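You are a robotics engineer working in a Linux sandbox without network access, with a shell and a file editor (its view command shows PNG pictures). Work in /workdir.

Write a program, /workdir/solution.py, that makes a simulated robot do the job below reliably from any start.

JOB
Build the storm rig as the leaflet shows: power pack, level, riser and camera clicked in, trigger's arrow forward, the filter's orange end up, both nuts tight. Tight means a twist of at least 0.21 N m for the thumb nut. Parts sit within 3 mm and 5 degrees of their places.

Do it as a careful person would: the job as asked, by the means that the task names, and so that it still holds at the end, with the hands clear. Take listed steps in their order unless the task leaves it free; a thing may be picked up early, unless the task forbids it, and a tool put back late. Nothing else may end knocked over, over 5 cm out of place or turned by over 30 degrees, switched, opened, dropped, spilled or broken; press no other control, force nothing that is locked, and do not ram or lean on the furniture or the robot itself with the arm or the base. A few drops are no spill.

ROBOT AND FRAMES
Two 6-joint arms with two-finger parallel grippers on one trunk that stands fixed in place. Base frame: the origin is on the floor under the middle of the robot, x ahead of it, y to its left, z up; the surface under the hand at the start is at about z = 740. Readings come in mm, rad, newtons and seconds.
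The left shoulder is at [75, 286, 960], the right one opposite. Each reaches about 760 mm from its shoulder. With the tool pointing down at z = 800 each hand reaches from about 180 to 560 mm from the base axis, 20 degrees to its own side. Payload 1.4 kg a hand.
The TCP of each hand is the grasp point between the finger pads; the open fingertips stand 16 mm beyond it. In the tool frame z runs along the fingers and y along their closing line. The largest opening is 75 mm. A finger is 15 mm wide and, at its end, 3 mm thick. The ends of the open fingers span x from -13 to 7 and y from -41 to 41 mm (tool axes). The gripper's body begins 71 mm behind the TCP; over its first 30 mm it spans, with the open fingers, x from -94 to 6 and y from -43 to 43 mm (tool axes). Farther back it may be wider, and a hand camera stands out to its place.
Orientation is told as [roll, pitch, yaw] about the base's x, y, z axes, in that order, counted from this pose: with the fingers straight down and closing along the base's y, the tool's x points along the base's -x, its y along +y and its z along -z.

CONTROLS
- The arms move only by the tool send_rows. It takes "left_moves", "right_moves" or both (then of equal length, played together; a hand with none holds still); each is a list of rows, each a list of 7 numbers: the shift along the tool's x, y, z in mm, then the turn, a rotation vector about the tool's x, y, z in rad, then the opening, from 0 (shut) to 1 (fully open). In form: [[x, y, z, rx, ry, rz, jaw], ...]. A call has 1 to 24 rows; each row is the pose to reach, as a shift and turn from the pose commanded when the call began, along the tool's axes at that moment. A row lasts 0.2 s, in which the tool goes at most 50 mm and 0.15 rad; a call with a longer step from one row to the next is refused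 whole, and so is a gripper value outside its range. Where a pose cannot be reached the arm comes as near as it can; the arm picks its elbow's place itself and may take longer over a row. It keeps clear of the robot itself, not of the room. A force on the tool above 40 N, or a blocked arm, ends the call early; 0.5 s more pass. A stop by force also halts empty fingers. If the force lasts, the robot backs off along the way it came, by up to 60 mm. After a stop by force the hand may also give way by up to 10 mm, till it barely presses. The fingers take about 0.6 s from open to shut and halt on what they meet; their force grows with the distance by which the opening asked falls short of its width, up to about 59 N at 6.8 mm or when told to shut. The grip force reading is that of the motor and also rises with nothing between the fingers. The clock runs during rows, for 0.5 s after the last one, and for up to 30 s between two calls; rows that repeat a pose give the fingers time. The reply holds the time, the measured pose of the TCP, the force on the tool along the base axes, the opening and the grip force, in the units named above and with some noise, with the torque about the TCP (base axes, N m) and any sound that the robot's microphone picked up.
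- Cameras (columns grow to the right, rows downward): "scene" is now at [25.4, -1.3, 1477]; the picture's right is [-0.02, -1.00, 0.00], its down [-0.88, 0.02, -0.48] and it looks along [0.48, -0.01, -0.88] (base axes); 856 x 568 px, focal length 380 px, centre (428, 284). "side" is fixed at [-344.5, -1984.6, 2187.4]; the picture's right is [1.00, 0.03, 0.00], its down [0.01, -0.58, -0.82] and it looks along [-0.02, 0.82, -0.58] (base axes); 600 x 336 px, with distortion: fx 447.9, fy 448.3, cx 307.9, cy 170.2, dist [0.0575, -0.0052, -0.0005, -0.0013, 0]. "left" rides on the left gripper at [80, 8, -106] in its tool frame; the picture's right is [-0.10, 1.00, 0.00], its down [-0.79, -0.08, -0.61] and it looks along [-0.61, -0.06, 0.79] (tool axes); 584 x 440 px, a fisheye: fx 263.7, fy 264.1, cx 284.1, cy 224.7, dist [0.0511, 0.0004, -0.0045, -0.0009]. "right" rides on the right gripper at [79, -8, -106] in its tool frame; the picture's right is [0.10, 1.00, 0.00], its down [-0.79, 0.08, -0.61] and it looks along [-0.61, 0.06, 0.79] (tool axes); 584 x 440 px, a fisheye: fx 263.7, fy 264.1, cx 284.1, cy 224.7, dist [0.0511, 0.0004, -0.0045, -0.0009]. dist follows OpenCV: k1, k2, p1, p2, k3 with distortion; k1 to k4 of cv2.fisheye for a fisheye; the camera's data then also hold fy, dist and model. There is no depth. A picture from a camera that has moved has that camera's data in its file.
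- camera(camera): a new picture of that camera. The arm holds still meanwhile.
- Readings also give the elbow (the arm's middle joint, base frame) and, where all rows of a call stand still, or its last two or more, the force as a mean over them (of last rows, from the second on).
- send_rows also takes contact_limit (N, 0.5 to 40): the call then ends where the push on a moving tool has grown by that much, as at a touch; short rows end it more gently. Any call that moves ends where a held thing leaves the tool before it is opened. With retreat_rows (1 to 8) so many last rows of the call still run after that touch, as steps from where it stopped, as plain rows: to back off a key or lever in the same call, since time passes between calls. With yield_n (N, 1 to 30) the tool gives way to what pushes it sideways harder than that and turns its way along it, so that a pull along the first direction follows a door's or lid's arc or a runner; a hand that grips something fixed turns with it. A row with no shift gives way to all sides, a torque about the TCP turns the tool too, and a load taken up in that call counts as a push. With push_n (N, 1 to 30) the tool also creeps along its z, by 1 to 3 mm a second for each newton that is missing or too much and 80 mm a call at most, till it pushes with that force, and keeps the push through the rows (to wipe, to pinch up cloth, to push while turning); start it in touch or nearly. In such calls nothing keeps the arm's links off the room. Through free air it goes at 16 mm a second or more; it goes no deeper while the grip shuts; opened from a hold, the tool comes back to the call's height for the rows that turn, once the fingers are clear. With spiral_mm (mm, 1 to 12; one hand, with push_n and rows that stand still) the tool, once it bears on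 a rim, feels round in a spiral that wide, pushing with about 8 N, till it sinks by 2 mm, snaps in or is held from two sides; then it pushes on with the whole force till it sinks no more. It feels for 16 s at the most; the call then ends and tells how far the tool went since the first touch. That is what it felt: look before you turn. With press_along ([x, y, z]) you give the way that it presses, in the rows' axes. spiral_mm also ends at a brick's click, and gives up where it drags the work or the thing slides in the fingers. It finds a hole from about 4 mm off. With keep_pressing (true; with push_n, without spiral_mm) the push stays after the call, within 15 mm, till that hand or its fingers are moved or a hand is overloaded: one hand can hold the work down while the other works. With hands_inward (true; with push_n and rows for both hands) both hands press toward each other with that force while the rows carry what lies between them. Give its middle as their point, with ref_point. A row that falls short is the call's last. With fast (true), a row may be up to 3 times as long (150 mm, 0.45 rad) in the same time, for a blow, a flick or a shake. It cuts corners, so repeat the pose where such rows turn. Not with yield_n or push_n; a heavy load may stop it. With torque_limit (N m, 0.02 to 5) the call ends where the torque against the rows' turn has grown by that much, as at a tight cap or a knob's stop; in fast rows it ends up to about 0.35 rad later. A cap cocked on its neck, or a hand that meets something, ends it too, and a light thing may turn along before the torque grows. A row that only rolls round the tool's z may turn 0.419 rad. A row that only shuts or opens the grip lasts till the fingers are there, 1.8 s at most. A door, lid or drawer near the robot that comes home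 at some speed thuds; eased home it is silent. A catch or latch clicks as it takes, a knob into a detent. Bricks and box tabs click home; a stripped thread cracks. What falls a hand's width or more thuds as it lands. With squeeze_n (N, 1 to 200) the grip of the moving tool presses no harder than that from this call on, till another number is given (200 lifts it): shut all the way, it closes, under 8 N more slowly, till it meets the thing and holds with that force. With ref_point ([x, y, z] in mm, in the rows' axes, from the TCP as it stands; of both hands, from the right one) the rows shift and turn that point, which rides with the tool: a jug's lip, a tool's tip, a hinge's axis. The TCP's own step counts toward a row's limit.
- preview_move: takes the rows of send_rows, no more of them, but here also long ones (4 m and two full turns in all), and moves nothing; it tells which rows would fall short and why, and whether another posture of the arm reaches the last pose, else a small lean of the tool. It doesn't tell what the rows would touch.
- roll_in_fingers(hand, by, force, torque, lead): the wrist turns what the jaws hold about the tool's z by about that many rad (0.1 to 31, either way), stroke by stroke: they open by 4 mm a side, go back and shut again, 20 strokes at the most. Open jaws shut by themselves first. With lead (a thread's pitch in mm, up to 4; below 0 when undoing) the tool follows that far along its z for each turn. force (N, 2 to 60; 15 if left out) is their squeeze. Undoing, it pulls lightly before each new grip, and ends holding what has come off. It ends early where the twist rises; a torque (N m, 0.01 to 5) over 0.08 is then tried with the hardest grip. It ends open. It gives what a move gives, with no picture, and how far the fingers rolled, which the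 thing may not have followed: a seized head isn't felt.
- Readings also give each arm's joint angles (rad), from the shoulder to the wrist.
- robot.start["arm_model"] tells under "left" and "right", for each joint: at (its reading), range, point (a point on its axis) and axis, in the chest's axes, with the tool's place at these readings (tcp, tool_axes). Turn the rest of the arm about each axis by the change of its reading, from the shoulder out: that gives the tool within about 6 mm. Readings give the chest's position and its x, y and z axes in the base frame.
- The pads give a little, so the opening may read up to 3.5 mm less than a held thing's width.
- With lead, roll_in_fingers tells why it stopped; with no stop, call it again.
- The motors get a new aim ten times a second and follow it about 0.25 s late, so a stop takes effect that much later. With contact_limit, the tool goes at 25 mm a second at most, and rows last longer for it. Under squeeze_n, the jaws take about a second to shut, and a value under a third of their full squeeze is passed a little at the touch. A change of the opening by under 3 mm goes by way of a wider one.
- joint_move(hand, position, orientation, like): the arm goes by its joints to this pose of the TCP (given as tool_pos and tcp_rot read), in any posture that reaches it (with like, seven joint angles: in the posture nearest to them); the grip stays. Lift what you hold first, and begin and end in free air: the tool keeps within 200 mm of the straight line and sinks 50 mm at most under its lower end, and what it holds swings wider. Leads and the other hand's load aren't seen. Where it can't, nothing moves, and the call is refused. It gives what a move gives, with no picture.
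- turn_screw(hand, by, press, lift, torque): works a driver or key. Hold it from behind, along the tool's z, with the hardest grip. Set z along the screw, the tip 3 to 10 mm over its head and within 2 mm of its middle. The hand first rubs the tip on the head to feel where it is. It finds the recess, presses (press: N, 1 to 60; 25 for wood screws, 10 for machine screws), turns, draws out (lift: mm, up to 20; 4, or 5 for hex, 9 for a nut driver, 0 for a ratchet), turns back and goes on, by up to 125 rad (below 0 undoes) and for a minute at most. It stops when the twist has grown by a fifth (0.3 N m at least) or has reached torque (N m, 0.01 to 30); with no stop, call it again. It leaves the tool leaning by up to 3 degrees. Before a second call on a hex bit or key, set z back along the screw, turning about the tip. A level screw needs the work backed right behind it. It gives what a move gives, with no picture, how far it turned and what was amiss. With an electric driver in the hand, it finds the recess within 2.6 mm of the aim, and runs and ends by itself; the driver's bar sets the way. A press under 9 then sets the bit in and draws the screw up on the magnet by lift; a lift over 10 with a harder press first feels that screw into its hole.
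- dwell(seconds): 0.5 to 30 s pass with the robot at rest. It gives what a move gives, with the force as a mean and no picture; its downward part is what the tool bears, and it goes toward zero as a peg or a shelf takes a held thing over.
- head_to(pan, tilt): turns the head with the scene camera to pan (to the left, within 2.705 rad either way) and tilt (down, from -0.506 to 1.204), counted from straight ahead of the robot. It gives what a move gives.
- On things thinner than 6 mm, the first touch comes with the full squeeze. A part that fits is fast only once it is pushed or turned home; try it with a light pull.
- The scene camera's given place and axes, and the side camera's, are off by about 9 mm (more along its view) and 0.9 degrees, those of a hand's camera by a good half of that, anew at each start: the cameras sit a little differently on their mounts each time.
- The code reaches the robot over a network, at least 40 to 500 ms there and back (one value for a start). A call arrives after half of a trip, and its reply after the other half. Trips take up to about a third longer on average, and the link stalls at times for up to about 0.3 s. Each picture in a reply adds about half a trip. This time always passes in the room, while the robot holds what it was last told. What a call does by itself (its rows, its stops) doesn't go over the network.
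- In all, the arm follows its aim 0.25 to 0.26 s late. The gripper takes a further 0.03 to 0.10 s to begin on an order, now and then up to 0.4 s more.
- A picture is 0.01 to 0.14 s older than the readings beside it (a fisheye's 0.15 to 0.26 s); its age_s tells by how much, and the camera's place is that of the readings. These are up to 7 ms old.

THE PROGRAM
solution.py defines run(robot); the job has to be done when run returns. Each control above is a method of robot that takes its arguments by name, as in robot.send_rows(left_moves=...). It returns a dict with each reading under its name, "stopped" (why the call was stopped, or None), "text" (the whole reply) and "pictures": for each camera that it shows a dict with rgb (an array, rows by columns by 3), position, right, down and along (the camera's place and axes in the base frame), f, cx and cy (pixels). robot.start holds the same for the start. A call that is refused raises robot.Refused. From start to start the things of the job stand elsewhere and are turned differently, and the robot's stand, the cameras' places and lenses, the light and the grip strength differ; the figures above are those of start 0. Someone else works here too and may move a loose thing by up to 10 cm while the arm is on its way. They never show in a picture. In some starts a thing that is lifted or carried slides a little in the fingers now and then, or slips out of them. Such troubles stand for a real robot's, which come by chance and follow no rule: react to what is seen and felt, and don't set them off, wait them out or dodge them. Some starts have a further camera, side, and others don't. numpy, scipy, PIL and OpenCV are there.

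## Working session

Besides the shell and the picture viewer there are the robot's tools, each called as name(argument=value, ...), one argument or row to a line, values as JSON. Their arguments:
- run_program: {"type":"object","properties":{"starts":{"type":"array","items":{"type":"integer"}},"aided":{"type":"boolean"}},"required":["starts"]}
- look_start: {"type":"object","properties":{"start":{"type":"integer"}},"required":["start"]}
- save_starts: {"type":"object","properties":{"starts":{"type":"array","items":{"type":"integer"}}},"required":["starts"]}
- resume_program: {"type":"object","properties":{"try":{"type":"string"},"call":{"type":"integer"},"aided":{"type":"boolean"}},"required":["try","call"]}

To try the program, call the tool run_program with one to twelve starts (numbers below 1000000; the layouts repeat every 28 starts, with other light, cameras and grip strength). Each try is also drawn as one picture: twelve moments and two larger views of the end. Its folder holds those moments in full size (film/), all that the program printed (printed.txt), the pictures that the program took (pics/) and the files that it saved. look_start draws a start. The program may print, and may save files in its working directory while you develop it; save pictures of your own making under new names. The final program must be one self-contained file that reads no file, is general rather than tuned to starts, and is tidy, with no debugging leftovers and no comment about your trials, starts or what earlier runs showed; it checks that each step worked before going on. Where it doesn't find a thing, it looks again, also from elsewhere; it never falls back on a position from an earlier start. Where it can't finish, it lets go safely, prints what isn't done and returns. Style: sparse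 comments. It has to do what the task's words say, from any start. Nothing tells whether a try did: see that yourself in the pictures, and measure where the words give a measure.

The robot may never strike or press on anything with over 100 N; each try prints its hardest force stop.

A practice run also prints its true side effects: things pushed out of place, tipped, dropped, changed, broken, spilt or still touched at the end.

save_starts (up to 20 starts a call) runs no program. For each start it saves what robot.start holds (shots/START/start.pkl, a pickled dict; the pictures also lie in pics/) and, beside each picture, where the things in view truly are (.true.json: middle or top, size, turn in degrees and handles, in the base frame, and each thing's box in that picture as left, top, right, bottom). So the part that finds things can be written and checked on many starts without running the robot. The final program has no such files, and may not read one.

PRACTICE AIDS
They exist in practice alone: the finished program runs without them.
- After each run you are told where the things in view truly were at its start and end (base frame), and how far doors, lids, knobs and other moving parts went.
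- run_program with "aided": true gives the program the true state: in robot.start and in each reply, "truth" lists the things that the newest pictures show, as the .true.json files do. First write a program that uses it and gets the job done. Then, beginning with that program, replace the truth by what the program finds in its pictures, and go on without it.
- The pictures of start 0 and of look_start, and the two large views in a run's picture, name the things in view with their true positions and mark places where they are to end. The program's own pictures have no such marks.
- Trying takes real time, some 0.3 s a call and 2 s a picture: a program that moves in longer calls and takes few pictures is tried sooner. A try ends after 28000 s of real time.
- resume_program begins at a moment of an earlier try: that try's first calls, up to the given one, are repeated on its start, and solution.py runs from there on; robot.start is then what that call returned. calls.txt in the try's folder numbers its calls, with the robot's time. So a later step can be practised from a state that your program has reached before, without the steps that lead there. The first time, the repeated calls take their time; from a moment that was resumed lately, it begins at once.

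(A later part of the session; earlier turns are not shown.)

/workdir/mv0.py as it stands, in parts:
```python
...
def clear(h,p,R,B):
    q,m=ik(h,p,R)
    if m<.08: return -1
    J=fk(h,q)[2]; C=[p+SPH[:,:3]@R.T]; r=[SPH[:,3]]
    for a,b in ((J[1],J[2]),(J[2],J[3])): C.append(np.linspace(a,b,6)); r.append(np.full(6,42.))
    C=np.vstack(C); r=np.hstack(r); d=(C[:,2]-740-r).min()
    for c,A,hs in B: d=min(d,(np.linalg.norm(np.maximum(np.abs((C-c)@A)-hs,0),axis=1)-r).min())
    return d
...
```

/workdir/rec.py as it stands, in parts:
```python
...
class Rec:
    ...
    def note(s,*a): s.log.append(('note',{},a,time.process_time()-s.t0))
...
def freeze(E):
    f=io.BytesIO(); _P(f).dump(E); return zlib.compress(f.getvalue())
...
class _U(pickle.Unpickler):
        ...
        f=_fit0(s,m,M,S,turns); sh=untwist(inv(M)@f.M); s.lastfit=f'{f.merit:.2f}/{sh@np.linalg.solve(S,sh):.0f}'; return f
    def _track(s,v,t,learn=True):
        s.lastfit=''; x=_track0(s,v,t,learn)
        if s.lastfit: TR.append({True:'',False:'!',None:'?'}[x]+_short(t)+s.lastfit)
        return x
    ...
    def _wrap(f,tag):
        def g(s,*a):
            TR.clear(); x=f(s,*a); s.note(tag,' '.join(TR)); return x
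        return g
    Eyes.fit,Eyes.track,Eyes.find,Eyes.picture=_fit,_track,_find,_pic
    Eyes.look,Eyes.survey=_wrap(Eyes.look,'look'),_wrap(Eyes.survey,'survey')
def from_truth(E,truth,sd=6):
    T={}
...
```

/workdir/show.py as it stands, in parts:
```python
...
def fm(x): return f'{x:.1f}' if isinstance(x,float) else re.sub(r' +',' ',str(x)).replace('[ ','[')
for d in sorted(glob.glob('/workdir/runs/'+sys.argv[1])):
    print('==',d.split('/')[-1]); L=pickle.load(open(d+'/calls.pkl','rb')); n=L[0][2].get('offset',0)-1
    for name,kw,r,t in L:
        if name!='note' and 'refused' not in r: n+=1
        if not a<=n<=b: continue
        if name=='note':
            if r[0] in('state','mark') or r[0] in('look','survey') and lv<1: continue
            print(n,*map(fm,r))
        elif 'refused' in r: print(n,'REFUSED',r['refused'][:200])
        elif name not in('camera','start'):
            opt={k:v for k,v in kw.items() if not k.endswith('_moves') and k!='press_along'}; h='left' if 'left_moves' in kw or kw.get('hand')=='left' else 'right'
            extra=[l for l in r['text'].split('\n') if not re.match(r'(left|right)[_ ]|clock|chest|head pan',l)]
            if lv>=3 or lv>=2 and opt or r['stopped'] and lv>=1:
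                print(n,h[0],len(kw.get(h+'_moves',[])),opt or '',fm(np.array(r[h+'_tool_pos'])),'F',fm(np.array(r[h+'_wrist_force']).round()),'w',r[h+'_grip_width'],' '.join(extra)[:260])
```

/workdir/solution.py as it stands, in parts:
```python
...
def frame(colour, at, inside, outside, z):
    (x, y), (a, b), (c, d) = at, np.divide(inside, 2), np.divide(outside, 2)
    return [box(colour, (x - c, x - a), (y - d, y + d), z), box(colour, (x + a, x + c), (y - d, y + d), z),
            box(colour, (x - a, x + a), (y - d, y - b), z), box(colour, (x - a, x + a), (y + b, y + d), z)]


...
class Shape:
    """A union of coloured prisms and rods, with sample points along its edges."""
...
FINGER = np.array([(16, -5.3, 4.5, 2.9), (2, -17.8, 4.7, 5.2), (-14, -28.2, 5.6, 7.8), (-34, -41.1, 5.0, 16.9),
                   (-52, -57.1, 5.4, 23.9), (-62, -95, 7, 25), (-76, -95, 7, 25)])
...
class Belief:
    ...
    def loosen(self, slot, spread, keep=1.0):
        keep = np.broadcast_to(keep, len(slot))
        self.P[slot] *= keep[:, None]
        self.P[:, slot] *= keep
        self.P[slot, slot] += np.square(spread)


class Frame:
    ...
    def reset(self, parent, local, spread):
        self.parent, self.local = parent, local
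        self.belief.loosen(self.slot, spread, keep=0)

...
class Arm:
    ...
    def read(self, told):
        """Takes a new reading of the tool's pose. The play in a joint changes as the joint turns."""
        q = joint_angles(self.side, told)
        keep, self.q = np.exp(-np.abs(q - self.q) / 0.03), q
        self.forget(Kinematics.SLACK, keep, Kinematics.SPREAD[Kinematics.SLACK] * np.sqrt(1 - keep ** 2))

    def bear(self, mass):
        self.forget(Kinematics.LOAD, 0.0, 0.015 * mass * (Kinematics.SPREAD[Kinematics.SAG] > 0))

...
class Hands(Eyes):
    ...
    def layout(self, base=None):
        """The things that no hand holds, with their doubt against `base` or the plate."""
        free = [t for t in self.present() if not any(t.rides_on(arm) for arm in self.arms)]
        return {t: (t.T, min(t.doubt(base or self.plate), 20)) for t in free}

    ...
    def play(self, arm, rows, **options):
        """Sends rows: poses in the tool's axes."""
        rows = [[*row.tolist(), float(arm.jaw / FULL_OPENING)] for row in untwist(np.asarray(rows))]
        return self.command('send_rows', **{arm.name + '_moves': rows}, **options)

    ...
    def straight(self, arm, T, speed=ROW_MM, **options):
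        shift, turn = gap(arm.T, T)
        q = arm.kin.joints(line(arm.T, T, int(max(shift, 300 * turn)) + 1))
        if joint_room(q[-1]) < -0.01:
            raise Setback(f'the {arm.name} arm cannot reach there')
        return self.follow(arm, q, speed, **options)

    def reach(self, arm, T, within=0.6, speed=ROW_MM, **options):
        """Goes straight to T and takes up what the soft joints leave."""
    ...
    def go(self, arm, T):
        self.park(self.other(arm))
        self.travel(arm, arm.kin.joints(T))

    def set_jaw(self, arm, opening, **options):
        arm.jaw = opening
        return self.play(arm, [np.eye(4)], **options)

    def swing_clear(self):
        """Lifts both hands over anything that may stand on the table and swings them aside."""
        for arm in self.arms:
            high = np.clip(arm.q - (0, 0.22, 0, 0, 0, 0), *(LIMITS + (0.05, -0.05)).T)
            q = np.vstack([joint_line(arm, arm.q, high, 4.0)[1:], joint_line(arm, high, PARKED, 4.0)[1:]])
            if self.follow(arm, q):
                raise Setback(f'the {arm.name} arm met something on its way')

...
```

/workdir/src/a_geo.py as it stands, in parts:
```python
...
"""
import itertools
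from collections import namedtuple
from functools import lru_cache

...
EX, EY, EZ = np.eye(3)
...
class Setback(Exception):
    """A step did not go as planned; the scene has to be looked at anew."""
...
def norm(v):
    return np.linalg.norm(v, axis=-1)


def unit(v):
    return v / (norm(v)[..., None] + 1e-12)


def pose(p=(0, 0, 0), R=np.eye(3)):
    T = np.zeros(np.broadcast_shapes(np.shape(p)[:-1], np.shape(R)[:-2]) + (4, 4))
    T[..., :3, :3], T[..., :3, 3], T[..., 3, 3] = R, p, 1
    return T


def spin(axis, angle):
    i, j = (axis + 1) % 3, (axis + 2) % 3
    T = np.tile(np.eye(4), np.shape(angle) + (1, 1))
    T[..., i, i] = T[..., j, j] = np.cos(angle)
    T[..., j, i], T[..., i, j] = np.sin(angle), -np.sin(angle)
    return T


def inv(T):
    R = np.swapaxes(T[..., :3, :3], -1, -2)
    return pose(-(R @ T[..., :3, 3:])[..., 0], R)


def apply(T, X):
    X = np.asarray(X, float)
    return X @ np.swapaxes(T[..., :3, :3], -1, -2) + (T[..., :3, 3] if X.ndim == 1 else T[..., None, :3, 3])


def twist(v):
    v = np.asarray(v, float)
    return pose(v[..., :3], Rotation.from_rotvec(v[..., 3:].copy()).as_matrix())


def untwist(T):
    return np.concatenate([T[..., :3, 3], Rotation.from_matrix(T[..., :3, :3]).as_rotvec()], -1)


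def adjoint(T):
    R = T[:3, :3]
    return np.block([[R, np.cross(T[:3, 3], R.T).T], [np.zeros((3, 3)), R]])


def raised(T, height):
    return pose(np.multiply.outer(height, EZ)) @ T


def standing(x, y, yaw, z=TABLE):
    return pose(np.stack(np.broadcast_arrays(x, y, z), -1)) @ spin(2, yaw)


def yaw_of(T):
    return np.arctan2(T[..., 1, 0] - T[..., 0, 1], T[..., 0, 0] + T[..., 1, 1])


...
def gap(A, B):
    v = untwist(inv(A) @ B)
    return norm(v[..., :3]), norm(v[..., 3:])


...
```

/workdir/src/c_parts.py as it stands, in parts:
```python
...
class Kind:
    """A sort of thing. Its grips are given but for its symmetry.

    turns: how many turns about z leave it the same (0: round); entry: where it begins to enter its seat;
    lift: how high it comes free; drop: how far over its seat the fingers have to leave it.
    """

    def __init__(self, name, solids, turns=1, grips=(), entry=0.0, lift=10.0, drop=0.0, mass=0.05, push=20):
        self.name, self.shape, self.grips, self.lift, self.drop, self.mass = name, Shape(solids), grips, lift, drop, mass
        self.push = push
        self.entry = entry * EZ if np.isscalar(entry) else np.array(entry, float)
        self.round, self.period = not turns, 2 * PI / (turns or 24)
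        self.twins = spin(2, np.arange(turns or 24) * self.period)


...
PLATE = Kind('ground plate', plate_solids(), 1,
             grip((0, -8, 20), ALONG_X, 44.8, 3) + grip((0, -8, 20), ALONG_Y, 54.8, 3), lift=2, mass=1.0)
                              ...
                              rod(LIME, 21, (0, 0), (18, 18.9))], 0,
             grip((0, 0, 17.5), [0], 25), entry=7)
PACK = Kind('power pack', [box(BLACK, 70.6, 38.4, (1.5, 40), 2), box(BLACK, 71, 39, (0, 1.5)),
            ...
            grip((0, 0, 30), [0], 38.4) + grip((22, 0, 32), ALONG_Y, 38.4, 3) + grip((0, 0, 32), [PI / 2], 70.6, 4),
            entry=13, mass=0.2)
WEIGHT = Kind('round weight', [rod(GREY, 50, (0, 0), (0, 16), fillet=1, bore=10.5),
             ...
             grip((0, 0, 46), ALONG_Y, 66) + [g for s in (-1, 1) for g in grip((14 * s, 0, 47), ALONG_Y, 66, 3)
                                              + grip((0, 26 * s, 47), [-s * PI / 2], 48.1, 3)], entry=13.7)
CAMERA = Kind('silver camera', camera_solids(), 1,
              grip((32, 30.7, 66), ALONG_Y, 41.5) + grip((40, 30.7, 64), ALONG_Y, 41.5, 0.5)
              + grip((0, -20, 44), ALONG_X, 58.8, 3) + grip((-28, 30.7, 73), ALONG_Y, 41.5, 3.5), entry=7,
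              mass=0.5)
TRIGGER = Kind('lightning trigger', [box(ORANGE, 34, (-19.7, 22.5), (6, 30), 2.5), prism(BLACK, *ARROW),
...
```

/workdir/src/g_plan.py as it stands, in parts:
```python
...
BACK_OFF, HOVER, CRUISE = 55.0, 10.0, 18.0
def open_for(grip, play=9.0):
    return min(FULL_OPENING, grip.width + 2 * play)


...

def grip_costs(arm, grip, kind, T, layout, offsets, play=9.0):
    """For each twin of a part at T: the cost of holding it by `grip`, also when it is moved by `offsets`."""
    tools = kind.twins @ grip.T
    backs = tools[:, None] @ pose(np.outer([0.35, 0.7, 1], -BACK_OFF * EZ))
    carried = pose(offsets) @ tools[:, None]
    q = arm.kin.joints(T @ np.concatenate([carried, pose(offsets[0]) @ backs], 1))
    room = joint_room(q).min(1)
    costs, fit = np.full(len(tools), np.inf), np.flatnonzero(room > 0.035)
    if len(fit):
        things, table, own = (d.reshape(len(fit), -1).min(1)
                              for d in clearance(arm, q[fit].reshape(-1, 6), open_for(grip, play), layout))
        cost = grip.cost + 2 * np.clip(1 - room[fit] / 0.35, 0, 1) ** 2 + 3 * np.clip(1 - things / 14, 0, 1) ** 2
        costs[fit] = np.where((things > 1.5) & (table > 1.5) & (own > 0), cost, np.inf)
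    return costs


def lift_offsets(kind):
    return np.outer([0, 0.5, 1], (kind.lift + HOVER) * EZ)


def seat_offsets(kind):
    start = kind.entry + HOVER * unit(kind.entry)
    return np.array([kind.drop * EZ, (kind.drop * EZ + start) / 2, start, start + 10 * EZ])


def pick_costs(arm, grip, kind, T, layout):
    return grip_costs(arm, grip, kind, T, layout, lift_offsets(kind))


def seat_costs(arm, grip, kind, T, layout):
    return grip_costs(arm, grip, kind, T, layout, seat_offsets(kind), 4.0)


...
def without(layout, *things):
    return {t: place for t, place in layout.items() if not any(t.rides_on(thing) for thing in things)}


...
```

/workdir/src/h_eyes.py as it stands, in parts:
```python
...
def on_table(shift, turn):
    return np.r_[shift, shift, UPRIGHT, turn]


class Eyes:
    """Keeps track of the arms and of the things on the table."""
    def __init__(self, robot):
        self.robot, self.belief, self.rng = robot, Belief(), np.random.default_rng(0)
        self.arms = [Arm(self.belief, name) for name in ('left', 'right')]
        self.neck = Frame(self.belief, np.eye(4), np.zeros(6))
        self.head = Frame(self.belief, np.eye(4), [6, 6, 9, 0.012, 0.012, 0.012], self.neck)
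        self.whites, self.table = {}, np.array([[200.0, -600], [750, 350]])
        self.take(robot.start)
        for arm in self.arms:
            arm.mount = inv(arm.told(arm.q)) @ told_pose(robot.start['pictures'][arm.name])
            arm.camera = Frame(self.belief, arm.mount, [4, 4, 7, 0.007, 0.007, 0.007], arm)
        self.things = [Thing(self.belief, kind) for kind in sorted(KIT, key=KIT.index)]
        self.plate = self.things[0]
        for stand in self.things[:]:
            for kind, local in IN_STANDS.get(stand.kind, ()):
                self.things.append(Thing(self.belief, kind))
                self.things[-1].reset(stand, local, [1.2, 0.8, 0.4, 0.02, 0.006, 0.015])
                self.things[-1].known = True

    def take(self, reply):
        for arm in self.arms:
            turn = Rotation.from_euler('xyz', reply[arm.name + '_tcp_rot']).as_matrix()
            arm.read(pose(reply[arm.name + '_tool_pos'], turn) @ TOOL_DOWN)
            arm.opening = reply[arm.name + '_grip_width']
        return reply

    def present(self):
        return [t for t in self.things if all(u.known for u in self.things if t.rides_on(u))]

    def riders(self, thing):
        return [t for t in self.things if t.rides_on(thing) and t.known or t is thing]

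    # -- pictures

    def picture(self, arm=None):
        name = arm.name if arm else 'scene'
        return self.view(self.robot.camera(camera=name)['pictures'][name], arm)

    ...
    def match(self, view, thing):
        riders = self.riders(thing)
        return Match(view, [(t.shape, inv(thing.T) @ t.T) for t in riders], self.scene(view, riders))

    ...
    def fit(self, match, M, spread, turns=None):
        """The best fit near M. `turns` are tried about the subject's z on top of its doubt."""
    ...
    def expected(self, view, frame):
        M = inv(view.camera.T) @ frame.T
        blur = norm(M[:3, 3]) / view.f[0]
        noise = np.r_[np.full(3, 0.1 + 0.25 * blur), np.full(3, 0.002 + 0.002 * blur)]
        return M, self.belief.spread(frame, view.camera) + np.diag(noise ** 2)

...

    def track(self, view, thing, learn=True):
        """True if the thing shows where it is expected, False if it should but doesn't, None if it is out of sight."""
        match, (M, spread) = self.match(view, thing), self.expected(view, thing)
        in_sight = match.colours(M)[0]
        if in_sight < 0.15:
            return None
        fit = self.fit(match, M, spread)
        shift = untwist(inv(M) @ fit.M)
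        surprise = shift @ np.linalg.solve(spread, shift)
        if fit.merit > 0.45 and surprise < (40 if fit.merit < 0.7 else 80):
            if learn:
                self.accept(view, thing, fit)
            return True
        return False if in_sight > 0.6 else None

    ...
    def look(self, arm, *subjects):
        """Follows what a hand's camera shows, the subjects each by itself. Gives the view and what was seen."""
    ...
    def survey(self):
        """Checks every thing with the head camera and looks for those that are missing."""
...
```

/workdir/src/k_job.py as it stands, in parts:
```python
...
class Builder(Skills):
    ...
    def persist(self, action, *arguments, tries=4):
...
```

```bash
cd /workdir
python - <<'E'
import re
def sub(f,a,b,n=1):
    s=open(f).read(); assert s.count(a)>=1,(f,a); open(f,'w').write(s.replace(a,b) if n==0 else s.replace(a,b,n))
sub('src/c_parts.py','''lift: how high it comes free; drop: how far over its seat the fingers have to leave it.
    """

    def __init__(self, name, solids, turns=1, grips=(), entry=0.0, lift=10.0, drop=0.0, mass=0.05, push=20):
        self.name, self.shape, self.grips, self.lift, self.drop, self.mass = name, Shape(solids), grips, lift, drop, mass
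        self.push = push
''','''lift: how high it comes free; drop: how far over its seat the fingers have to leave it;
    top: where fingertips can press it home; clicks: whether it has to click in.
    """

    def __init__(self, name, solids, turns=1, grips=(), entry=0.0, lift=10.0, drop=0.0, mass=0.05, top=None,
                 clicks=False):
        self.name, self.shape, self.grips, self.lift, self.drop, self.mass = name, Shape(solids), grips, lift, drop, mass
        self.top, self.clicks = top, clicks
''')
sub('src/c_parts.py',"grip((0, 0, 17.5), [0], 25), entry=7)","grip((0, 0, 19), [0], 25), entry=7, top=(0, 0, 19), clicks=True)")
sub('src/c_parts.py',"entry=13, mass=0.2)","entry=13, mass=0.2, top=(0, 0, 40), clicks=True)")
sub('src/c_parts.py',"48.1, 3)], entry=13.7)","48.1, 3)],\n             entry=13.7, top=(0, 0, 45), clicks=True)")
sub('src/c_parts.py',"              mass=0.5)","              mass=0.5, top=(0, 30, 96.8), clicks=True)")
sub('src/h_eyes.py',"""        self.whites, self.table =""","""        self.sounds, self.whites, self.table = [],""")
sub('src/h_eyes.py',"""            arm.opening = reply[arm.name + '_grip_width']
        return reply
""","""            arm.opening = reply[arm.name + '_grip_width']
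        return self.listen(reply)

    def listen(self, reply):
        self.sounds += re.findall(r'\\w+', str(reply.get('heard', '')))
        return reply

    def clicked(self):
        return [sound for sound in self.sounds if sound in ('snap', 'pop')][-1:] == ['snap']
""")
sub('src/h_eyes.py',"self.view(self.robot.camera(camera=name)['pictures'][name], arm)","self.view(self.listen(self.robot.camera(camera=name))['pictures'][name], arm)")
sub('src/a_geo.py',"import itertools\n","import itertools\nimport re\n")
sub('src/h_eyes.py',"def track(self, view, thing, learn=True):","def track(self, view, thing, learn=True, least=0.45):")
sub('src/h_eyes.py',"if fit.merit > 0.45 and surprise","if fit.merit > least and surprise")
sub('rec.py',"def _track(s,v,t,learn=True):\n        s.lastfit=''; x=_track0(s,v,t,learn)","def _track(s,v,t,*a,**k):\n        s.lastfit=''; x=_track0(s,v,t,*a,**k)")
sub('rec.py',"    Eyes.look,Eyes.survey=_wrap(Eyes.look,'look'),_wrap(Eyes.survey,'survey')","    Eyes.look,Eyes.survey=_wrap(Eyes.look,'look'),_wrap(Eyes.survey,'survey')\n    Skills.see_held=_wrap(Skills.see_held,'held')")
sub('show.py',"r[0] in('look','survey')","r[0] in('look','survey','held')")
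sub('show.py',"r['stopped'] and lv>=1","r['stopped'] and lv>=1 or 'heard' in r")
sub('src/g_plan.py',"def grip_costs(arm, grip, kind, T, layout, offsets, play=9.0):","def grip_costs(arm, grip, kind, T, layout, offsets, play=9.0, margin=1.0):")
sub('src/g_plan.py',"np.flatnonzero(room > 0.035)","np.flatnonzero(room > 0.045 * margin)")
sub('src/g_plan.py',"np.where((things > 1.5) & (table > 1.5) & (own > 0), cost, np.inf)","np.where(np.min([things, table, own], 0) > 5 * margin - 3.5, cost, np.inf)")
sub('src/g_plan.py',"""def pick_costs(arm, grip, kind, T, layout):
    return grip_costs(arm, grip, kind, T, layout, lift_offsets(kind))""","""def pick_costs(arm, grip, kind, T, layout, margin=1.0):
    return grip_costs(arm, grip, kind, T, layout, lift_offsets(kind), 9.0, margin)""")
sub('src/g_plan.py',"""def seat_costs(arm, grip, kind, T, layout):
    return grip_costs(arm, grip, kind, T, layout, seat_offsets(kind), 4.0)""","""def seat_costs(arm, grip, kind, T, layout, margin=1.0):
    return grip_costs(arm, grip, kind, T, layout, seat_offsets(kind), 4.0, margin)""")
E
cat > src/j_skills.py <<'E'
# ---------------------------------------------------------------- handling parts

GRIP_SPREAD = [1.0, 0.3, 1.0, 0.01, 0.015, 0.01]
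CREEP_SPREAD = np.array([0.3, 0.05, 0.3, 0.002, 0.005, 0.002])
SLIDE_SPREAD = np.array([5, 0.3, 5, 0.01, 0.15, 0.02])
SEAT_SPREAD = np.array([0.4, 0.4, 0.4, 0.006, 0.006, 0.012])


def backed(T, distance):
    return T @ pose((0, 0, -distance))


class Skills(Hands):
    def watch(self, arm, thing, *others):
        """Looks at a thing that has to be there."""
        if not self.look(arm, thing, *others)[1][thing]:
            raise Setback(f'the {thing.kind.name} does not show where it was expected')

    def see_held(self, view, arm):
        """Follows the part in the hand, which may have slid. The hand's shadow makes it harder to tell."""
        part = arm.held
        self.belief.loosen(arm.grasp.slot, CREEP_SPREAD)
        match, (M, spread) = self.match(view, part), self.expected(view, part)
        slide = adjoint(inv(part.local)) * SLIDE_SPREAD
        if self.fit(match, M, spread + slide @ slide.T).merit > self.fit(match, M, spread).merit + 0.08:
            self.belief.loosen(arm.grasp.slot, SLIDE_SPREAD)
        return self.track(view, part, least=0.25)

    def watch_held(self, arm, *others):
        """Looks at the part in the hand and at what it is to meet."""
        view, seen = self.look(arm, *others)
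        if self.see_held(view, arm) is False:
            raise Setback(f'the {arm.held.kind.name} does not show in the hand')
        return seen

    def holds(self, arm):
        return max(arm.grip.width - 4.5, -1) < arm.opening < arm.grip.width + 2.5

    def tool_for(self, arm, T):
        """The tool's pose that brings the held part to T."""
        return T @ inv(arm.held.T) @ arm.T

    def best_twin(self, costs, arm, grip, kind, T, layout):
        for margin in (1, 0):
            found = costs(arm, grip, kind, T, layout, margin)
            if np.isfinite(found.min()):
                return kind.twins[found.argmin()]
        raise Setback(f'there is no room for the hand at the {kind.name}')

    def held_twin(self, costs, arm, T, base=None):
        grip = arm.grip._replace(T=inv(arm.held.T) @ arm.T)
        return self.best_twin(costs, arm, grip, arm.held.kind, T, self.layout(base))

    def close_in(self, arm, thing, hold):
        """Brings the open fingers round a thing. `hold` is the tool's pose in the thing's frame."""
        self.go(arm, backed(thing.T @ hold, BACK_OFF))
        before = thing.T
        self.watch(arm, thing)
        if thing.kind.round:
            thing.local = thing.local @ spin(2, yaw_of(before) - yaw_of(thing.T))
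        if max(gap(before, thing.T) / np.array([15, 0.2])) > 1:
            raise Setback(f'the {thing.kind.name} stands otherwise than expected')
        self.reach(arm, backed(thing.T @ hold, BACK_OFF - 5), 8)
        self.reach(arm, backed(thing.T @ hold, 24), 3, 10)
        self.look(arm, thing)
        self.reach(arm, thing.T @ hold, 1.2, 6, contact_limit=14)

    def let_go(self, arm, play=4.0):
        self.set_jaw(arm, open_for(arm.grip, play))
        arm.held = None
        arm.bear(0)
        self.straight(arm, backed(arm.T, BACK_OFF), 14)

    def pick(self, part, way):
        arm, grip, kind = way.arm, way.grip, part.kind
        hold = self.best_twin(pick_costs, arm, grip, kind, part.T, without(self.layout(part), part)) @ grip.T
        arm.jaw, arm.grip = open_for(grip), grip
        self.close_in(arm, part, hold)
        offset = untwist(inv(arm.T) @ part.T @ hold) * (1, 0, 1, 0, 1, 0)
        self.set_jaw(arm, 0)
        if not self.holds(arm):
            self.let_go(arm, 9)
            raise Setback(f'the fingers did not get hold of the {kind.name}')
        arm.held, arm.home = part, (part.parent, part.local)
        arm.grasp.reset(arm, twist(offset), GRIP_SPREAD)
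        part.reset(arm.grasp, inv(hold), np.zeros(6))
        arm.bear(kind.mass)
        self.reach(arm, raised(arm.T, kind.lift + HOVER), 4, 8)
        if not self.holds(arm):
            raise Setback(f'the {kind.name} did not come up with the hand')

    def set_down(self, arm):
        """Lowers the held part on to the table below it."""
        part = arm.held
        spot = standing(*part.T[:2, 3], yaw_of(part.T))
        self.reach(arm, self.tool_for(arm, raised(spot, 5)), 2, 8)
        self.straight(arm, self.tool_for(arm, raised(spot, -5)), 3, contact_limit=5)
        part.reset(None, standing(*part.T[:2, 3], yaw_of(part.T)), on_table(3, 0.04))
        self.let_go(arm, 8)
        self.look(arm, part)

    def put_down(self, arm, spot):
        self.go(arm, self.tool_for(arm, raised(spot @ self.held_twin(pick_costs, arm, spot), 20)))
        self.watch_held(arm)
        self.set_down(arm)

    def shift_plate(self, way, goal):
        """Carries the plate just clear of the table."""
        steps = int(max(gap(self.plate.T, goal) / np.array([50, 0.4]))) + 2
        path = raised(slide(self.plate.T, goal, steps), PLATE.lift + HOVER)
        self.pick(self.plate, way)
        for T in path[1:]:
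            self.reach(way.arm, self.tool_for(way.arm, T), 5, 12)
        self.set_down(way.arm)

    def press(self, arm, direction, force, rows=6, **options):
        along = direction @ arm.T[:3, :3]
        return self.play(arm, [np.eye(4)] * rows, push_n=force, press_along=along.tolist(), **options)

    def press_home(self, arm, part):
        """Presses on a part's top with shut fingertips; it then lies flat in its seat."""
        def over(height):
            return backed(pose(apply(part.T, part.kind.top) + height * EZ, turn), FINGER[0, 0])
        turn = arm.T[:3, :3]
        self.set_jaw(arm, 0)
        self.reach(arm, over(20), 3, 12)
        self.look(arm, part)
        self.reach(arm, over(8), 1.5, 8)
        self.straight(arm, over(-4), 3, contact_limit=5)
        for force in (12, 20, 28) if part.kind.clicks else (8,):
            if not self.clicked():
                self.press(arm, -EZ, force, 8)
        self.reach(arm, over(30), 6, 10)

    def insert(self, arm, base, at):
        """Brings the held part into its seat, which lies at `at` in the frame of `base`."""
        part, kind = arm.held, arm.held.kind
        twin = self.held_twin(seat_costs, arm, base.T @ at, base)
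        depth, out = norm(kind.entry), unit(kind.entry)

        def tool(distance, up=0.0):
            return self.tool_for(arm, base.T @ at @ pose(distance * out + up * EZ) @ twin)

        def miss():
            return (inv(base.T @ at) @ part.T)[:3, 3]
        self.go(arm, tool(depth + HOVER, 10))
        self.sounds.clear()
        self.watch_held(arm, base)
        self.reach(arm, tool(depth + 6), 1.0, 8)
        self.watch_held(arm, base)
        self.reach(arm, tool(depth + 2.5), 0.6, 4)
        self.watch_held(arm, base)
        self.note('aimed', miss())
        self.reach(arm, tool(depth + 2), 0.6, 4)
        self.straight(arm, tool(kind.drop - 2), 3, contact_limit=6)
        self.note('lowered', miss())
        if miss() @ out > max(depth - 3, kind.drop + 3):
            self.press(arm, -base.T[:3, :3] @ out, 10, spiral_mm=3)
            self.note('spiral', miss())
        if not (kind.drop or self.clicked()):
            self.press(arm, -base.T[:3, :3] @ out, 12, 8)
            self.note('pressed', miss())
        self.watch_held(arm, base)
        self.note('seen', miss())
        if miss() @ out > kind.drop + 4 and not self.clicked():
            self.reach(arm, tool(depth + HOVER), 3, 8)
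            raise Setback(f'the {kind.name} did not go home')
        part.reset(base, at @ twin, SEAT_SPREAD + 1.5 * np.r_[out, 0, 0, 0])
        self.let_go(arm)
        self.look(arm, part)
        self.note('left', miss(), self.sounds)
        if not self.clicked() if kind.clicks else miss() @ out > 1.5 and kind.top:
            self.press_home(arm, part)
            self.look(arm, part)
            self.note('pressed home', miss(), self.sounds)


E
sed -i '/^            self.look(arm, part)$/d' src/k_job.py; grep -n "fitted\[step\]" -A3 src/k_job.py
cat > tmp/x_main.py <<'E'
def main(R):
    E=Builder(R); E.swing_clear(); E.survey(); E.persist(E.tour); E.persist(E.search); E.persist(E.place_plate)
    for step in range(6):
        E.note('mark',step,R.n,freeze(E)); E.persist(E.fit_part,step,tries=3)
    E.note('mark',step+1,R.n,freeze(E))
E
python mk.py tmp/x_main.py && python -c "import ast;ast.parse(open('solution.py').read())"; cat tmp/mock.py
```

```text
106:            self.fitted[step] = part
107-            return
108-
109-    def recover(self):
"""no-vision mock: python tmp/mock.py layouts..."""
exec(open('dev.py').read())
import re
class Mock:
    class Refused(Exception): pass
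    def __init__(s,st): s.start=st; s.r={k:v for k,v in st.items() if k!='pictures'}; s.n=0; s.rows=0; s.log=[]; s.pics=0
    def note(s,*a):
        if a[0] not in('state','mark','look','survey'): s.log.append(a)
    def send_rows(s,**kw):
        s.n+=1; h='left' if 'left_moves' in kw else 'right'; rows=np.array(kw[h+'_moves']); arm=s.E.arms[h=='right']; s.rows+=len(rows)
        P=twist(np.vstack([np.zeros(6),rows[:,:6]])); a,b=gap(P[:-1],P[1:])
        if a.max()>50 or b.max()>.15 or len(rows)>24: raise s.Refused(f'step {a.max()} {b.max()} {len(rows)}')
        T=arm.told(arm.q)@P[-1]
        if 'contact_limit' in kw and arm.held and kw['contact_limit']<10: T=raised(T,2 if kw['contact_limit']==6 else 5) if arm.held.kind is not TRIGGER else T
        s.r[h+'_tool_pos']=T[:3,3]; s.r[h+'_tcp_rot']=Rotation.from_matrix((T@TOOL_DOWN)[:3,:3]).as_euler('xyz')
        w=rows[-1,6]*75; s.r[h+'_grip_width']=w if w>0 or not arm.grip else arm.grip.width-.5
        return {**s.r,'stopped':None,'text':''}
    def roll_in_fingers(s,**kw): return {**s.r,'stopped':'twist','text':''}
def world(s):
    f=f'tmp/world{s}.pkl'; st=pickle.load(open(f'shots/{s}/start.pkl','rb')); R=Mock(st)
    if not os.path.exists(f):
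        E=Builder(R); from_truth(E,truth_of(s),.5); v=E.view(st['pictures']['scene'])
        for t in E.loose(): E.track(v,t)
        E.outline_table(v); E.find(v,E.things[2],.3); E.outline_table(v); from_truth(E,truth_of(s),.5); E.belief.P*=0.02
        open(f,'wb').write(freeze(E))
    E=R.E=thaw(open(f,'rb').read(),R)
    for a in E.arms: a.nudge(Kinematics.MEAN-a.kin.values)
    for t in E.things: t.examined=True
    return E,R
class Seen(dict):
    def __missing__(s,k): return True
def look(s,arm,*a): s.robot.pics+=1; return None,Seen()
Eyes.look=look; Eyes.survey=lambda s:None; Builder.search=lambda s:None
for s in map(int,sys.argv[1:]):
    E,R=world(s); t0=time.time(); out=[]; pr=print; print=lambda *a:R.note('PRINT',*a)
    miss=[short(t) for t in E.things if not t.known]
    try:
        E.swing_clear(); E.persist(E.place_plate)
        for step in range(len(STEPS)):
            if STEPS[step][0] is NUT and sum(t.kind is NUT and t.known and t not in E.fitted.values() for t in E.things)==0: continue
            E.persist(E.fit_part,step,tries=2)
    except Setback as e: R.note('PRINT','GAVE UP')
    print=pr
    for l in R.log:
        if l[0]=='plate': out.append(f'({l[1][0]:.0f},{l[1][1]:.0f},{l[2]:.0f})->({l[3][0]:.0f},{l[3][1]:.0f},{l[4]:.0f})'+''.join('~'+n.split()[-1][:4] for n in l[5]))
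        if l[0]=='step': out.append(l[2].split()[-1][:3]+f':{l[3][0]}{l[4]:.0f}'+(f'[{l[5]:.0f}]' if l[5]>6 else '')+'>'*l[6])
        if l[0]=='PRINT': out.append('\n    !!'+l[1])
    print(s,miss or '',' '.join(out),f'| {R.n}c {R.rows}r {R.pics}p {time.time()-t0:.0f}s',flush=True)
```

run_program(
  starts=[1,4,5,8],
  aided=true,
)

```text
start 1: the program ran to its end; ended at 450 s after 220 calls; force stops 0; side effects: none; picture: runs/020_start1/film.png
truly, at the start (base frame, mm): ground plate middle [353.0, -58.0, 760.0], turned -91.0 degrees; lightning trigger middle [566.0, -385.0, 755.0], turned 86.0 degrees; filter holder middle [254.0, -511.0, 781.0], turned -28.0 degrees; square dark filter middle [364.0, -480.0, 782.0], turned -90.0 degrees; tall graduated filter middle [405.0, -480.0, 795.0], turned -90.0 degrees; round weight middle [325.0, 385.0, 748.0], turned -135.0 degrees; round weight middle [584.0, 238.0, 748.0], turned -103.0 degrees; roof post middle [455.0, 320.0, 847.0], turned -90.0 degrees; roof post middle [455.0, 250.0, 847.0], turned -90.0 degrees; rain roof middle [295.0, 212.0, 752.0], turned 158.0 degrees; camera riser middle [219.0, -316.0, 766.0], turned 125.0 degrees; power pack middle [489.0, -217.0, 760.0], turned -119.0 degrees; bubble level middle [494.0, -5.0, 750.0], turned -119.0 degrees; silver camera middle [360.0, -301.0, 788.0], turned -91.0 degrees; thumb nut middle [200.0, 56.0, 747.0], turned -87.0 degrees; thumb nut middle [294.0, -447.0, 747.0], turned -77.0 degrees
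truly, at the end (base frame, mm): ground plate middle [327.0, -102.0, 760.0], turned -74.0 degrees; lightning trigger middle [566.0, -385.0, 755.0], turned 86.0 degrees; filter holder middle [254.0, -511.0, 781.0], turned -28.0 degrees; square dark filter middle [364.0, -480.0, 782.0], turned -90.0 degrees; tall graduated filter middle [405.0, -480.0, 795.0], turned -90.0 degrees; round weight middle [353.0, 1.0, 757.0], turned 80.0 degrees; round weight middle [402.0, -176.0, 757.0], turned 152.0 degrees; roof post middle [455.0, 320.0, 847.0], turned -90.0 degrees; roof post middle [455.0, 250.0, 847.0], turned -90.0 degrees; rain roof middle [295.0, 212.0, 752.0], turned 158.0 degrees; camera riser middle [320.0, -106.0, 775.0], turned -74.0 degrees; power pack middle [383.0, -86.0, 769.0], turned -75.0 degrees; bubble level middle [289.0, -204.0, 759.0], turned 112.0 degrees; silver camera middle [302.0, -109.0, 843.0], turned -74.0 degrees; thumb nut middle [200.0, 56.0, 747.0], turned -87.0 degrees; thumb nut middle [294.0, -447.0, 747.0], turned -77.0 degrees
bbI~\x0b\xa6(^\x82\xf9]nb~n\xbb\xef\xcf\xccF\xf2\xfa\x89\x1f\x1bx\xa2vt\x1b\x0e\xbf\x81\xc7\xcd\x1e\x8a\x06\x1do\x80\xfa\x86}\x0b\x89\xca\xef`/\xf4\xe3\xbb%D\x0b\xa0\xa1\xe0b\xa5\xfeyX<Y|\x81+\xe5\xbd"ek\xc3\xe9\xdc\x11V\x84B\x98\xcc\xfcJ4\x15\xe2\xb7\xbc\xe8\xb5\xa1\x9a\x02\x81\x18\x8d\x1b\xcd\n\x19p\xb0$\xd5\xfa\x15\xc0\t\xd2\xd6\x7f\xfd\x9ak\xba\x03\xbc\xf6\xcb\xfdLOj\x02\x8d\xcf\xc1\xadSb\x8d@c\xd0j\xe8E~!\xbc\xe9D1\x1e\x1ay\x19|5\xa6)UI\x92\xfb\xa3\'\x8e\xe9\xacb\xfas\x98.\x0f\xa6W\x80\xf18c\xfc\x96\x18\xef\x17\xc6\x87\x82\xe1\xc41\xfc\x1c\x86+\xc0\xf2-\xb1<\x14l}\x0e\x9b\xb7\xc4\xe29\xcc\xcf\xe57en].\xa4G\x92\nI\xff\x1e(\x08\x1e\x04K\xbce\x0c\xa9\x1b\xce\x8e\x10\xc3\x84\xc3;\xbb\xfa\x88\xb8Y\xe0\xac]\x9cE\xcc\\\x1d\xac\x9c\xae\xdb\x10b\x0e\x98\x99\xd9\xd9\xe0l\xdc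,<\\\xdc\xcc\xacv\r!\x91\xe0hCBD\x14\xc3dff\xe9\xe0\xf1\x9f\xff\x8da\xfco5Y\xd9IK\x12b\xc8u\x95Tw\xf7\x89\x84P\xc2%\x82?A f\xff\x7f9\xfbO\x81\x18rw\x0f\x0b\x0f\x9b\xbd"\x8en\xbb\xd7\x89b\x88\xb3J{\xb3\xf5h5\x8b>+\xfd\xd8E\x8f\xecj\xa2\x18R\x07\x9c\x15!\xea\xc0cwo\xe5z\x89 \xc3\xe0#\xebr\x9f\x07b\xcf\xe2ch\xec-\xdc\xcd\xf0\x0e8\x0f\tq\x82&Q\x0c\xd5\xde\x9f6v6n\xbb\x1f\xf01G\xfeK\xbb\xfe\xdb\xd5\x8f\x9a\x99\xb9\xfax\x9b\xe1q\x7f\xdf\xb8\x99\x9e\x8d\x8d\xb5\x9e\xcd\r\xbc\r\xce\xcaf\xef\x96\xbd\xf6n\x99\xf6\xbf\x1d\xd5\xe0\xca\x9d!\xd5\x0e\xdf\xbd!\x01M"M"{\x16\xfb\xa3\x9aD\xa1\x04{\xf6\xbf\x0f\x11k\x92\xed~\xe0\x8a!\xc1K\x12"#\xfe>Fj\xcf\xa7\xad\xad\xad\xf1{w\xfb\xcbh\x12\xed~\t\x91J\x07(g\xcf\xecH\xcbI\xebd\x10\x95k\x17\xf8\xa6\xbe\xde\xfbn4\xc9\x04wm\x18\xc1r\xaf\xcbb\xc8,\xdc\x9c\xdd\t\xa6\x04\x01{Z\xfb{61d8\x1b+\'\x82\xfdF\x0c\x99\xbd\x8d\x855\xc1\x91\x92x\xb7\x81\x14\xee.x\x9c\xf5^\xa9\x182w\x9c\x85+\xc1"\x86\xc2\xcb\xde\xc1\xc3\xc6}\xaf?\xb5\xff\xb3\x81\xa4\x7f7\xd0\xf6\x7fl \xed\xb7\xb9CJ\xa7\x9f\x1eVbS9\xa4\xb4\xd7\xb8\xddV\xfc\x9fjsL\xdb\xed\xa8\xdd\xe2K\'\xb8\x94\x12\xee\x1eS\xfa\xe6}\xe4\xef\xe2\xf7\xfe\x9f\xc5\xafpH(\xf5&K*\xb1\x99\x9f\xfc\xab8>\x86\xdc\xc3\xc2r\xf7\x01\xfc\xcf\xb3H4I\xc2\x08\xf6\xbc\x11J\x1c\x7f?\xc5\xd7\xce\xfc\xb5k\x8c\xfc\xdf\xfb\xd0\xc6\xbf\xddm\xc0\x99\xbd\x8ab(<\xec\x1dpv\x7fu\x9c#\xf3n\x1f9\x9e\xd83\x8a{F{\xcf\x98\xed\x19\xd7=\x13\xb4g\x12\xf6\xcc\x83=S\xb9gZ\xf6L\xdf\x9e\x99\xdc3\x1b{\x86z\xb7\xc9\x8eG\xf6\x8c\xf0\x9eQ\xd83\x17v\x8dM\x0c\xb9\xeb\xf5\xbdG\xf7\xaf\xeb\xc4P\xd8:xx\xd8X\xefu\xbc\xe6\xdf\x95k\x12\xffU\x95&\xc9_\xf5h\x92\xfeU\xa7&\xd9_\xed\xd0$\xff\xeb\x82\xf8\x18\xca\xeb\x16\xee\x1e\xbb\xa7\x12b(N\x89HK\x8b\x9e"\xe0-E\xfe\x17\x90\xcf\xd8\xfa')]

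start 4: the program ran to its end; ended at 590 s after 291 calls; force stops 0; side effects: none; picture: runs/020_start4/film.png
truly, at the start (base frame, mm): ground plate middle [421.0, -38.0, 760.0], turned -91.0 degrees; lightning trigger middle [536.0, -469.0, 755.0], turned -86.0 degrees; filter holder middle [293.0, -495.0, 781.0], turned 84.0 degrees; square dark filter middle [414.0, -430.0, 782.0], turned -90.0 degrees; tall graduated filter middle [455.0, -430.0, 795.0], turned -90.0 degrees; round weight middle [642.0, 254.0, 748.0], turned 2.0 degrees; round weight middle [598.0, 72.0, 748.0], turned 15.0 degrees; roof post middle [505.0, 370.0, 847.0], turned -90.0 degrees; roof post middle [505.0, 300.0, 847.0], turned -90.0 degrees; rain roof middle [345.0, 228.0, 752.0], turned -162.0 degrees; camera riser middle [365.0, -282.0, 766.0], turned 7.0 degrees; power pack middle [594.0, -152.0, 760.0], turned -178.0 degrees; bubble level middle [265.0, -35.0, 750.0], turned 102.0 degrees; silver camera middle [495.0, -298.0, 788.0], turned -71.0 degrees; thumb nut middle [259.0, 22.0, 747.0], turned -121.0 degrees; thumb nut middle [585.0, -39.0, 747.0], turned -63.0 degrees
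truly, at the end (base frame, mm): ground plate middle [312.0, -27.0, 760.0], turned -90.0 degrees; lightning trigger middle [536.0, -469.0, 755.0], turned -86.0 degrees; filter holder middle [293.0, -495.0, 781.0], turned 84.0 degrees; square dark filter middle [414.0, -430.0, 782.0], turned -90.0 degrees; tall graduated filter middle [455.0, -430.0, 795.0], turned -90.0 degrees; round weight middle [365.0, 64.0, 757.0], turned -35.0 degrees; round weight middle [363.0, -120.0, 757.0], turned 7.0 degrees; roof post middle [505.0, 370.0, 847.0], turned -90.0 degrees; roof post middle [505.0, 300.0, 847.0], turned -90.0 degrees; rain roof middle [345.0, 228.0, 752.0], turned -162.0 degrees; camera riser middle [304.0, -29.0, 775.0], turned -90.0 degrees; power pack middle [370.0, -27.0, 769.0], turned -90.0 degrees; bubble level middle [247.0, -114.0, 759.0], turned -14.0 degrees; silver camera middle [286.0, -27.0, 843.0], turned -91.0 degrees; thumb nut middle [295.0, 453.0, 747.0], turned -103.0 degrees; thumb nut middle [585.0, -39.0, 747.0], turned -63.0 degrees
v\xc3\x91\xa3\xc3@\xa7\xe4\x89\xd9\xb0\x802T/iu\xd0\xa2u\x81\xab\x87\x8c\x96\xb7m/\xc2\x82I\xe6!\xb2\xadT\xc0\xee\\\xe8\xcehX\x07\x94\xe3\xde\xdfqzU\x0b\x94\xa2TGE\x98Ya\n\x87\'\x1d{,\x03\xacJ??\xb2cJ\x03HEn\xea+\x16n\xc0?\x85\x0fW\x18\xaf\xd0!\x02\x9f\xd9k\x02\x87\xbd\x81II\xe3\x1d\x9dv\r0W<<_\xb7\xc0\x0f4\xbd}\xa5\x02D"\xe1o\x7f6\xce\x17_2 \x8e8\xdcs:\xc4\x16$\xd39\x8eN\x93FC\xb0\xb2\xe2Q\xb1$\x0f\x0b.\xc5\xcf\x1fe\xe5\x02\x18\x9f8\xc6\xb3\x8a\xf1\xcfa\xbc<\x18_\x01\x86\xe3\x8c\xe1[b\xb8_\x18\x1e\n\x96\'\x8e\xe5\xcf\xed\xe7\x15\xfcW\xbc%\x16\x87\x82\xed\xcfa\xeb\x96\xd8|\x0e\xf3sz\x8d\xa2\xe7-~3"i\xa5\xc4\x7f\x1b\n\x9c\x0f\xce\xda\xd7:\x91\xd8\xcb\xdd\x01\x97\xc8\xe0\xee\xeb\xe6\x11 \xeae\xe5n{\xd5M\xd4\xc2\xc3\xc9\xc6\xc5\xd5\x0e\x97Hca\xe1`\xe7n\xe7e\xe5s\xd5\xcb\xc2fW\xe0Rq\xcevD\x04\x04\x89\x0c\x16\x16\xd6N>\xff\xfe\xdfD\xfa\xffQ\x93\x8d\x83\xb4$.\x91TW\xf5\xec\xee9\x15\x17\x8d\xd3\xc7\x05\xe3\x04\x12\xa9\xff\xdb\xd5\xfb\n\x89\xa4\xde>V>v{*\xce^\xbb\xf7I\xa0\x11}\xf68i1\xc9\xdeN\xd8\xeb\x82+\xcf\xd2\xe0\xf5Db\'w\x1b\\\x02M\xa9\xb7\xbfZ\xa3D\xb8I\x04\xeb\x0f\xf9\xa1OI\xa7}\x13\x0f:Zy[\xf8:\xb9\xfbH\x9c\xc2i\x12$R\xec\xfdi\xe7`\xe7\xb5\xfb\xc17\x91\xf5\xbf5\xeb\x7f\xdc\x9c\xcd\xc2\xc2#\xc0\xdf\xc2\xd7\xfd\xef\xe7\xb60\xb0\xb3\xb35\xb0\xf3\xf4\xb5s\xb7\xb1\xdb{\xe2k{OL\xf5?J\xcfs\x17\xce\x13k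\xc7\xee>\x8f\x80&\x81&\x81\xe3\x11G6M\x82h\x9c#\xc7\xdfE\x84\x9a$\xbb\x1f\xb8\x13\x89|%q\xf1q\x7f\x97\x11;\x1e\xd7\xd6\xd6>\xbf\xb3{\xfc%4\tv\xdfA\xbc*\r\xf9\x82\xf2\x1fiyi\x9d\x1c\x82Z\xed\x92\xc0\xcc\xd6\xbdW\xa3I"\xb8+cp\xd6{=\x96Hb\xe5\xe5\xe6\x8d\xbb\x82\x13p\xa4r\xbcc\x97H\xe2ng\xe3\x82s\xdcL$q\xb4\xb3\xb2\xc59\x93\x13\xee6\x90\xcc\xfb\xaa\xaf\xbb\xed\x9eV"\x89\xb7\xbb\x95\x07\xce*\x91\xec\x9a\xa3\x93\x8f\x9d\xf7^wj\xff{\x03\x89\xffn\xa0\xfd\xff\xb7\x81ToL\xe8T\x93N2\xa8\x86+R\xab\xee5n\xb7\x15\xff\xb7\xda\x9c\xb3v;jW\xfd\x01)\x9b\xaa\x94\xea\x11\xd5\xce\x81\xffR\xbf\xf3\xffT/\xdb`R\xad\xba}HU4\x90\xf0/u\xdfDR\x1f+\xeb\xdd\xf1\xf7\xefW\x11i\x12\xc5\xe0\x1c\xf9\xe2T\xb9\xfe\x1e\xc4\x0e\xca\x7f{\xd7\x1b\x7f\x9f\x95\xa3\x9a\xfe.\x0fW\xde\xab(\x91\xcc\xc7\xd1\xc9\xdd\xe1\xaf\x8esf\xda\xed#g\xe1=\xa1\xb4\'\xb4\xf7\x84\xc5\x9e\xf0\xd8\x13\xe1{"eO\xdc\xdb\x13\x8f\xf7\xc4\xeb=\xd1\xbf\'f\xf6\xc4\xe6\x9e8\xb0\xdbdg\xd6=!\xb4\'\x14\xf7\x84\xd6\xae\xb0K$\xf5p\xdd\x1b\xb9\x7f\xdd\'\x91\xcc\xde\xc9\xc7\xc7\xcev\xaf\xe35\xff\xae\\\x93\xf0\xaf\xaa4\x89\xfe\xaaL\x93\xf8\xaf\xea4I\xfej\x87&\xe9_7\xf4M$w\xb5\xf2\xf6\xd9\xbd\x14\x97H&&*#vR\x1c\xe7k-\xfa\x7f\x00\xe6Z\xa8\x89')]

start 5: the program ran to its end; ended at 245 s after 103 calls; force stops 0; side effects: none; picture: runs/020_start5/film.png
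truly, at the start (base frame, mm): ground plate middle [454.0, -249.0, 760.0], turned -95.0 degrees; lightning trigger middle [308.0, -651.0, 755.0], turned -29.0 degrees; filter holder middle [272.0, -530.0, 781.0], turned 121.0 degrees; square dark filter middle [414.0, -630.0, 782.0], turned -90.0 degrees; tall graduated filter middle [455.0, -630.0, 795.0], turned -90.0 degrees; round weight middle [608.0, 113.0, 748.0], turned -40.0 degrees; round weight middle [624.0, -55.0, 748.0], turned -34.0 degrees; roof post middle [505.0, 170.0, 847.0], turned -90.0 degrees; roof post middle [505.0, 100.0, 847.0], turned -90.0 degrees; rain roof middle [353.0, 130.0, 752.0], turned 62.0 degrees; camera riser middle [378.0, -461.0, 766.0], turned -130.0 degrees; power pack middle [277.0, -224.0, 760.0], turned 174.0 degrees; bubble level middle [247.0, -675.0, 750.0], turned -88.0 degrees; silver camera middle [516.0, -485.0, 788.0], turned 61.0 degrees; thumb nut middle [249.0, -162.0, 747.0], turned -153.0 degrees; thumb nut middle [302.0, -348.0, 747.0], turned 137.0 degrees
truly, at the end (base frame, mm): ground plate middle [414.0, -209.0, 760.0], turned -91.0 degrees; lightning trigger middle [308.0, -651.0, 755.0], turned -29.0 degrees; filter holder middle [272.0, -530.0, 781.0], turned 121.0 degrees; square dark filter middle [414.0, -630.0, 782.0], turned -90.0 degrees; tall graduated filter middle [455.0, -630.0, 795.0], turned -90.0 degrees; round weight middle [608.0, 113.0, 748.0], turned -40.0 degrees; round weight middle [624.0, -55.0, 748.0], turned -34.0 degrees; roof post middle [505.0, 170.0, 847.0], turned -90.0 degrees; roof post middle [505.0, 100.0, 847.0], turned -90.0 degrees; rain roof middle [353.0, 130.0, 752.0], turned 62.0 degrees; camera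 riser middle [378.0, -461.0, 766.0], turned -130.0 degrees; power pack middle [256.0, -341.0, 760.0], turned 171.0 degrees; bubble level middle [349.0, -296.0, 759.0], turned -108.0 degrees; silver camera middle [516.0, -485.0, 788.0], turned 61.0 degrees; thumb nut middle [249.0, -162.0, 747.0], turned -153.0 degrees; thumb nut middle [305.0, -355.0, 747.0], turned 153.0 degrees
cpu 57 calls 103 [('CRASH', ('the power pack does not show where it was expected',))]

start 8: the program ran to its end; ended at 148 s after 67 calls; force stops 0; side effects: none; picture: runs/020_start8/film.png
truly, at the start (base frame, mm): ground plate middle [355.0, -50.0, 760.0], turned -90.0 degrees; lightning trigger middle [503.0, -526.0, 755.0], turned -151.0 degrees; filter holder middle [301.0, -458.0, 781.0], turned -92.0 degrees; square dark filter middle [364.0, -430.0, 782.0], turned -90.0 degrees; tall graduated filter middle [405.0, -430.0, 795.0], turned -90.0 degrees; round weight middle [546.0, 243.0, 748.0], turned -28.0 degrees; round weight middle [360.0, 150.0, 748.0], turned 81.0 degrees; roof post middle [455.0, 370.0, 847.0], turned -90.0 degrees; roof post middle [455.0, 300.0, 847.0], turned -90.0 degrees; rain roof middle [279.0, 349.0, 752.0], turned -87.0 degrees; camera riser middle [258.0, -271.0, 766.0], turned -44.0 degrees; power pack middle [518.0, -301.0, 760.0], turned 100.0 degrees; bubble level middle [195.0, -58.0, 750.0], turned 150.0 degrees; silver camera middle [400.0, -279.0, 788.0], turned 26.0 degrees; thumb nut middle [217.0, 51.0, 747.0], turned 173.0 degrees; thumb nut middle [481.0, 42.0, 747.0], turned 0.0 degrees
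truly, at the end (base frame, mm): ground plate middle [355.0, -50.0, 760.0], turned -90.0 degrees; lightning trigger middle [503.0, -526.0, 755.0], turned -151.0 degrees; filter holder middle [301.0, -458.0, 781.0], turned -92.0 degrees; square dark filter middle [364.0, -430.0, 782.0], turned -90.0 degrees; tall graduated filter middle [405.0, -430.0, 795.0], turned -90.0 degrees; round weight middle [546.0, 243.0, 748.0], turned -28.0 degrees; round weight middle [360.0, 150.0, 748.0], turned 81.0 degrees; roof post middle [455.0, 370.0, 847.0], turned -90.0 degrees; roof post middle [455.0, 300.0, 847.0], turned -90.0 degrees; rain roof middle [279.0, 349.0, 752.0], turned -87.0 degrees; camera riser middle [258.0, -271.0, 766.0], turned -44.0 degrees; power pack middle [518.0, -301.0, 760.0], turned 100.0 degrees; bubble level middle [291.0, -138.0, 759.0], turned -133.0 degrees; silver camera middle [400.0, -279.0, 788.0], turned 26.0 degrees; thumb nut middle [217.0, 51.0, 747.0], turned 173.0 degrees; thumb nut middle [481.0, 42.0, 747.0], turned 0.0 degrees
cpu 32 calls 67 [('CRASH', ('no way to bring a power pack to its place',))]
```

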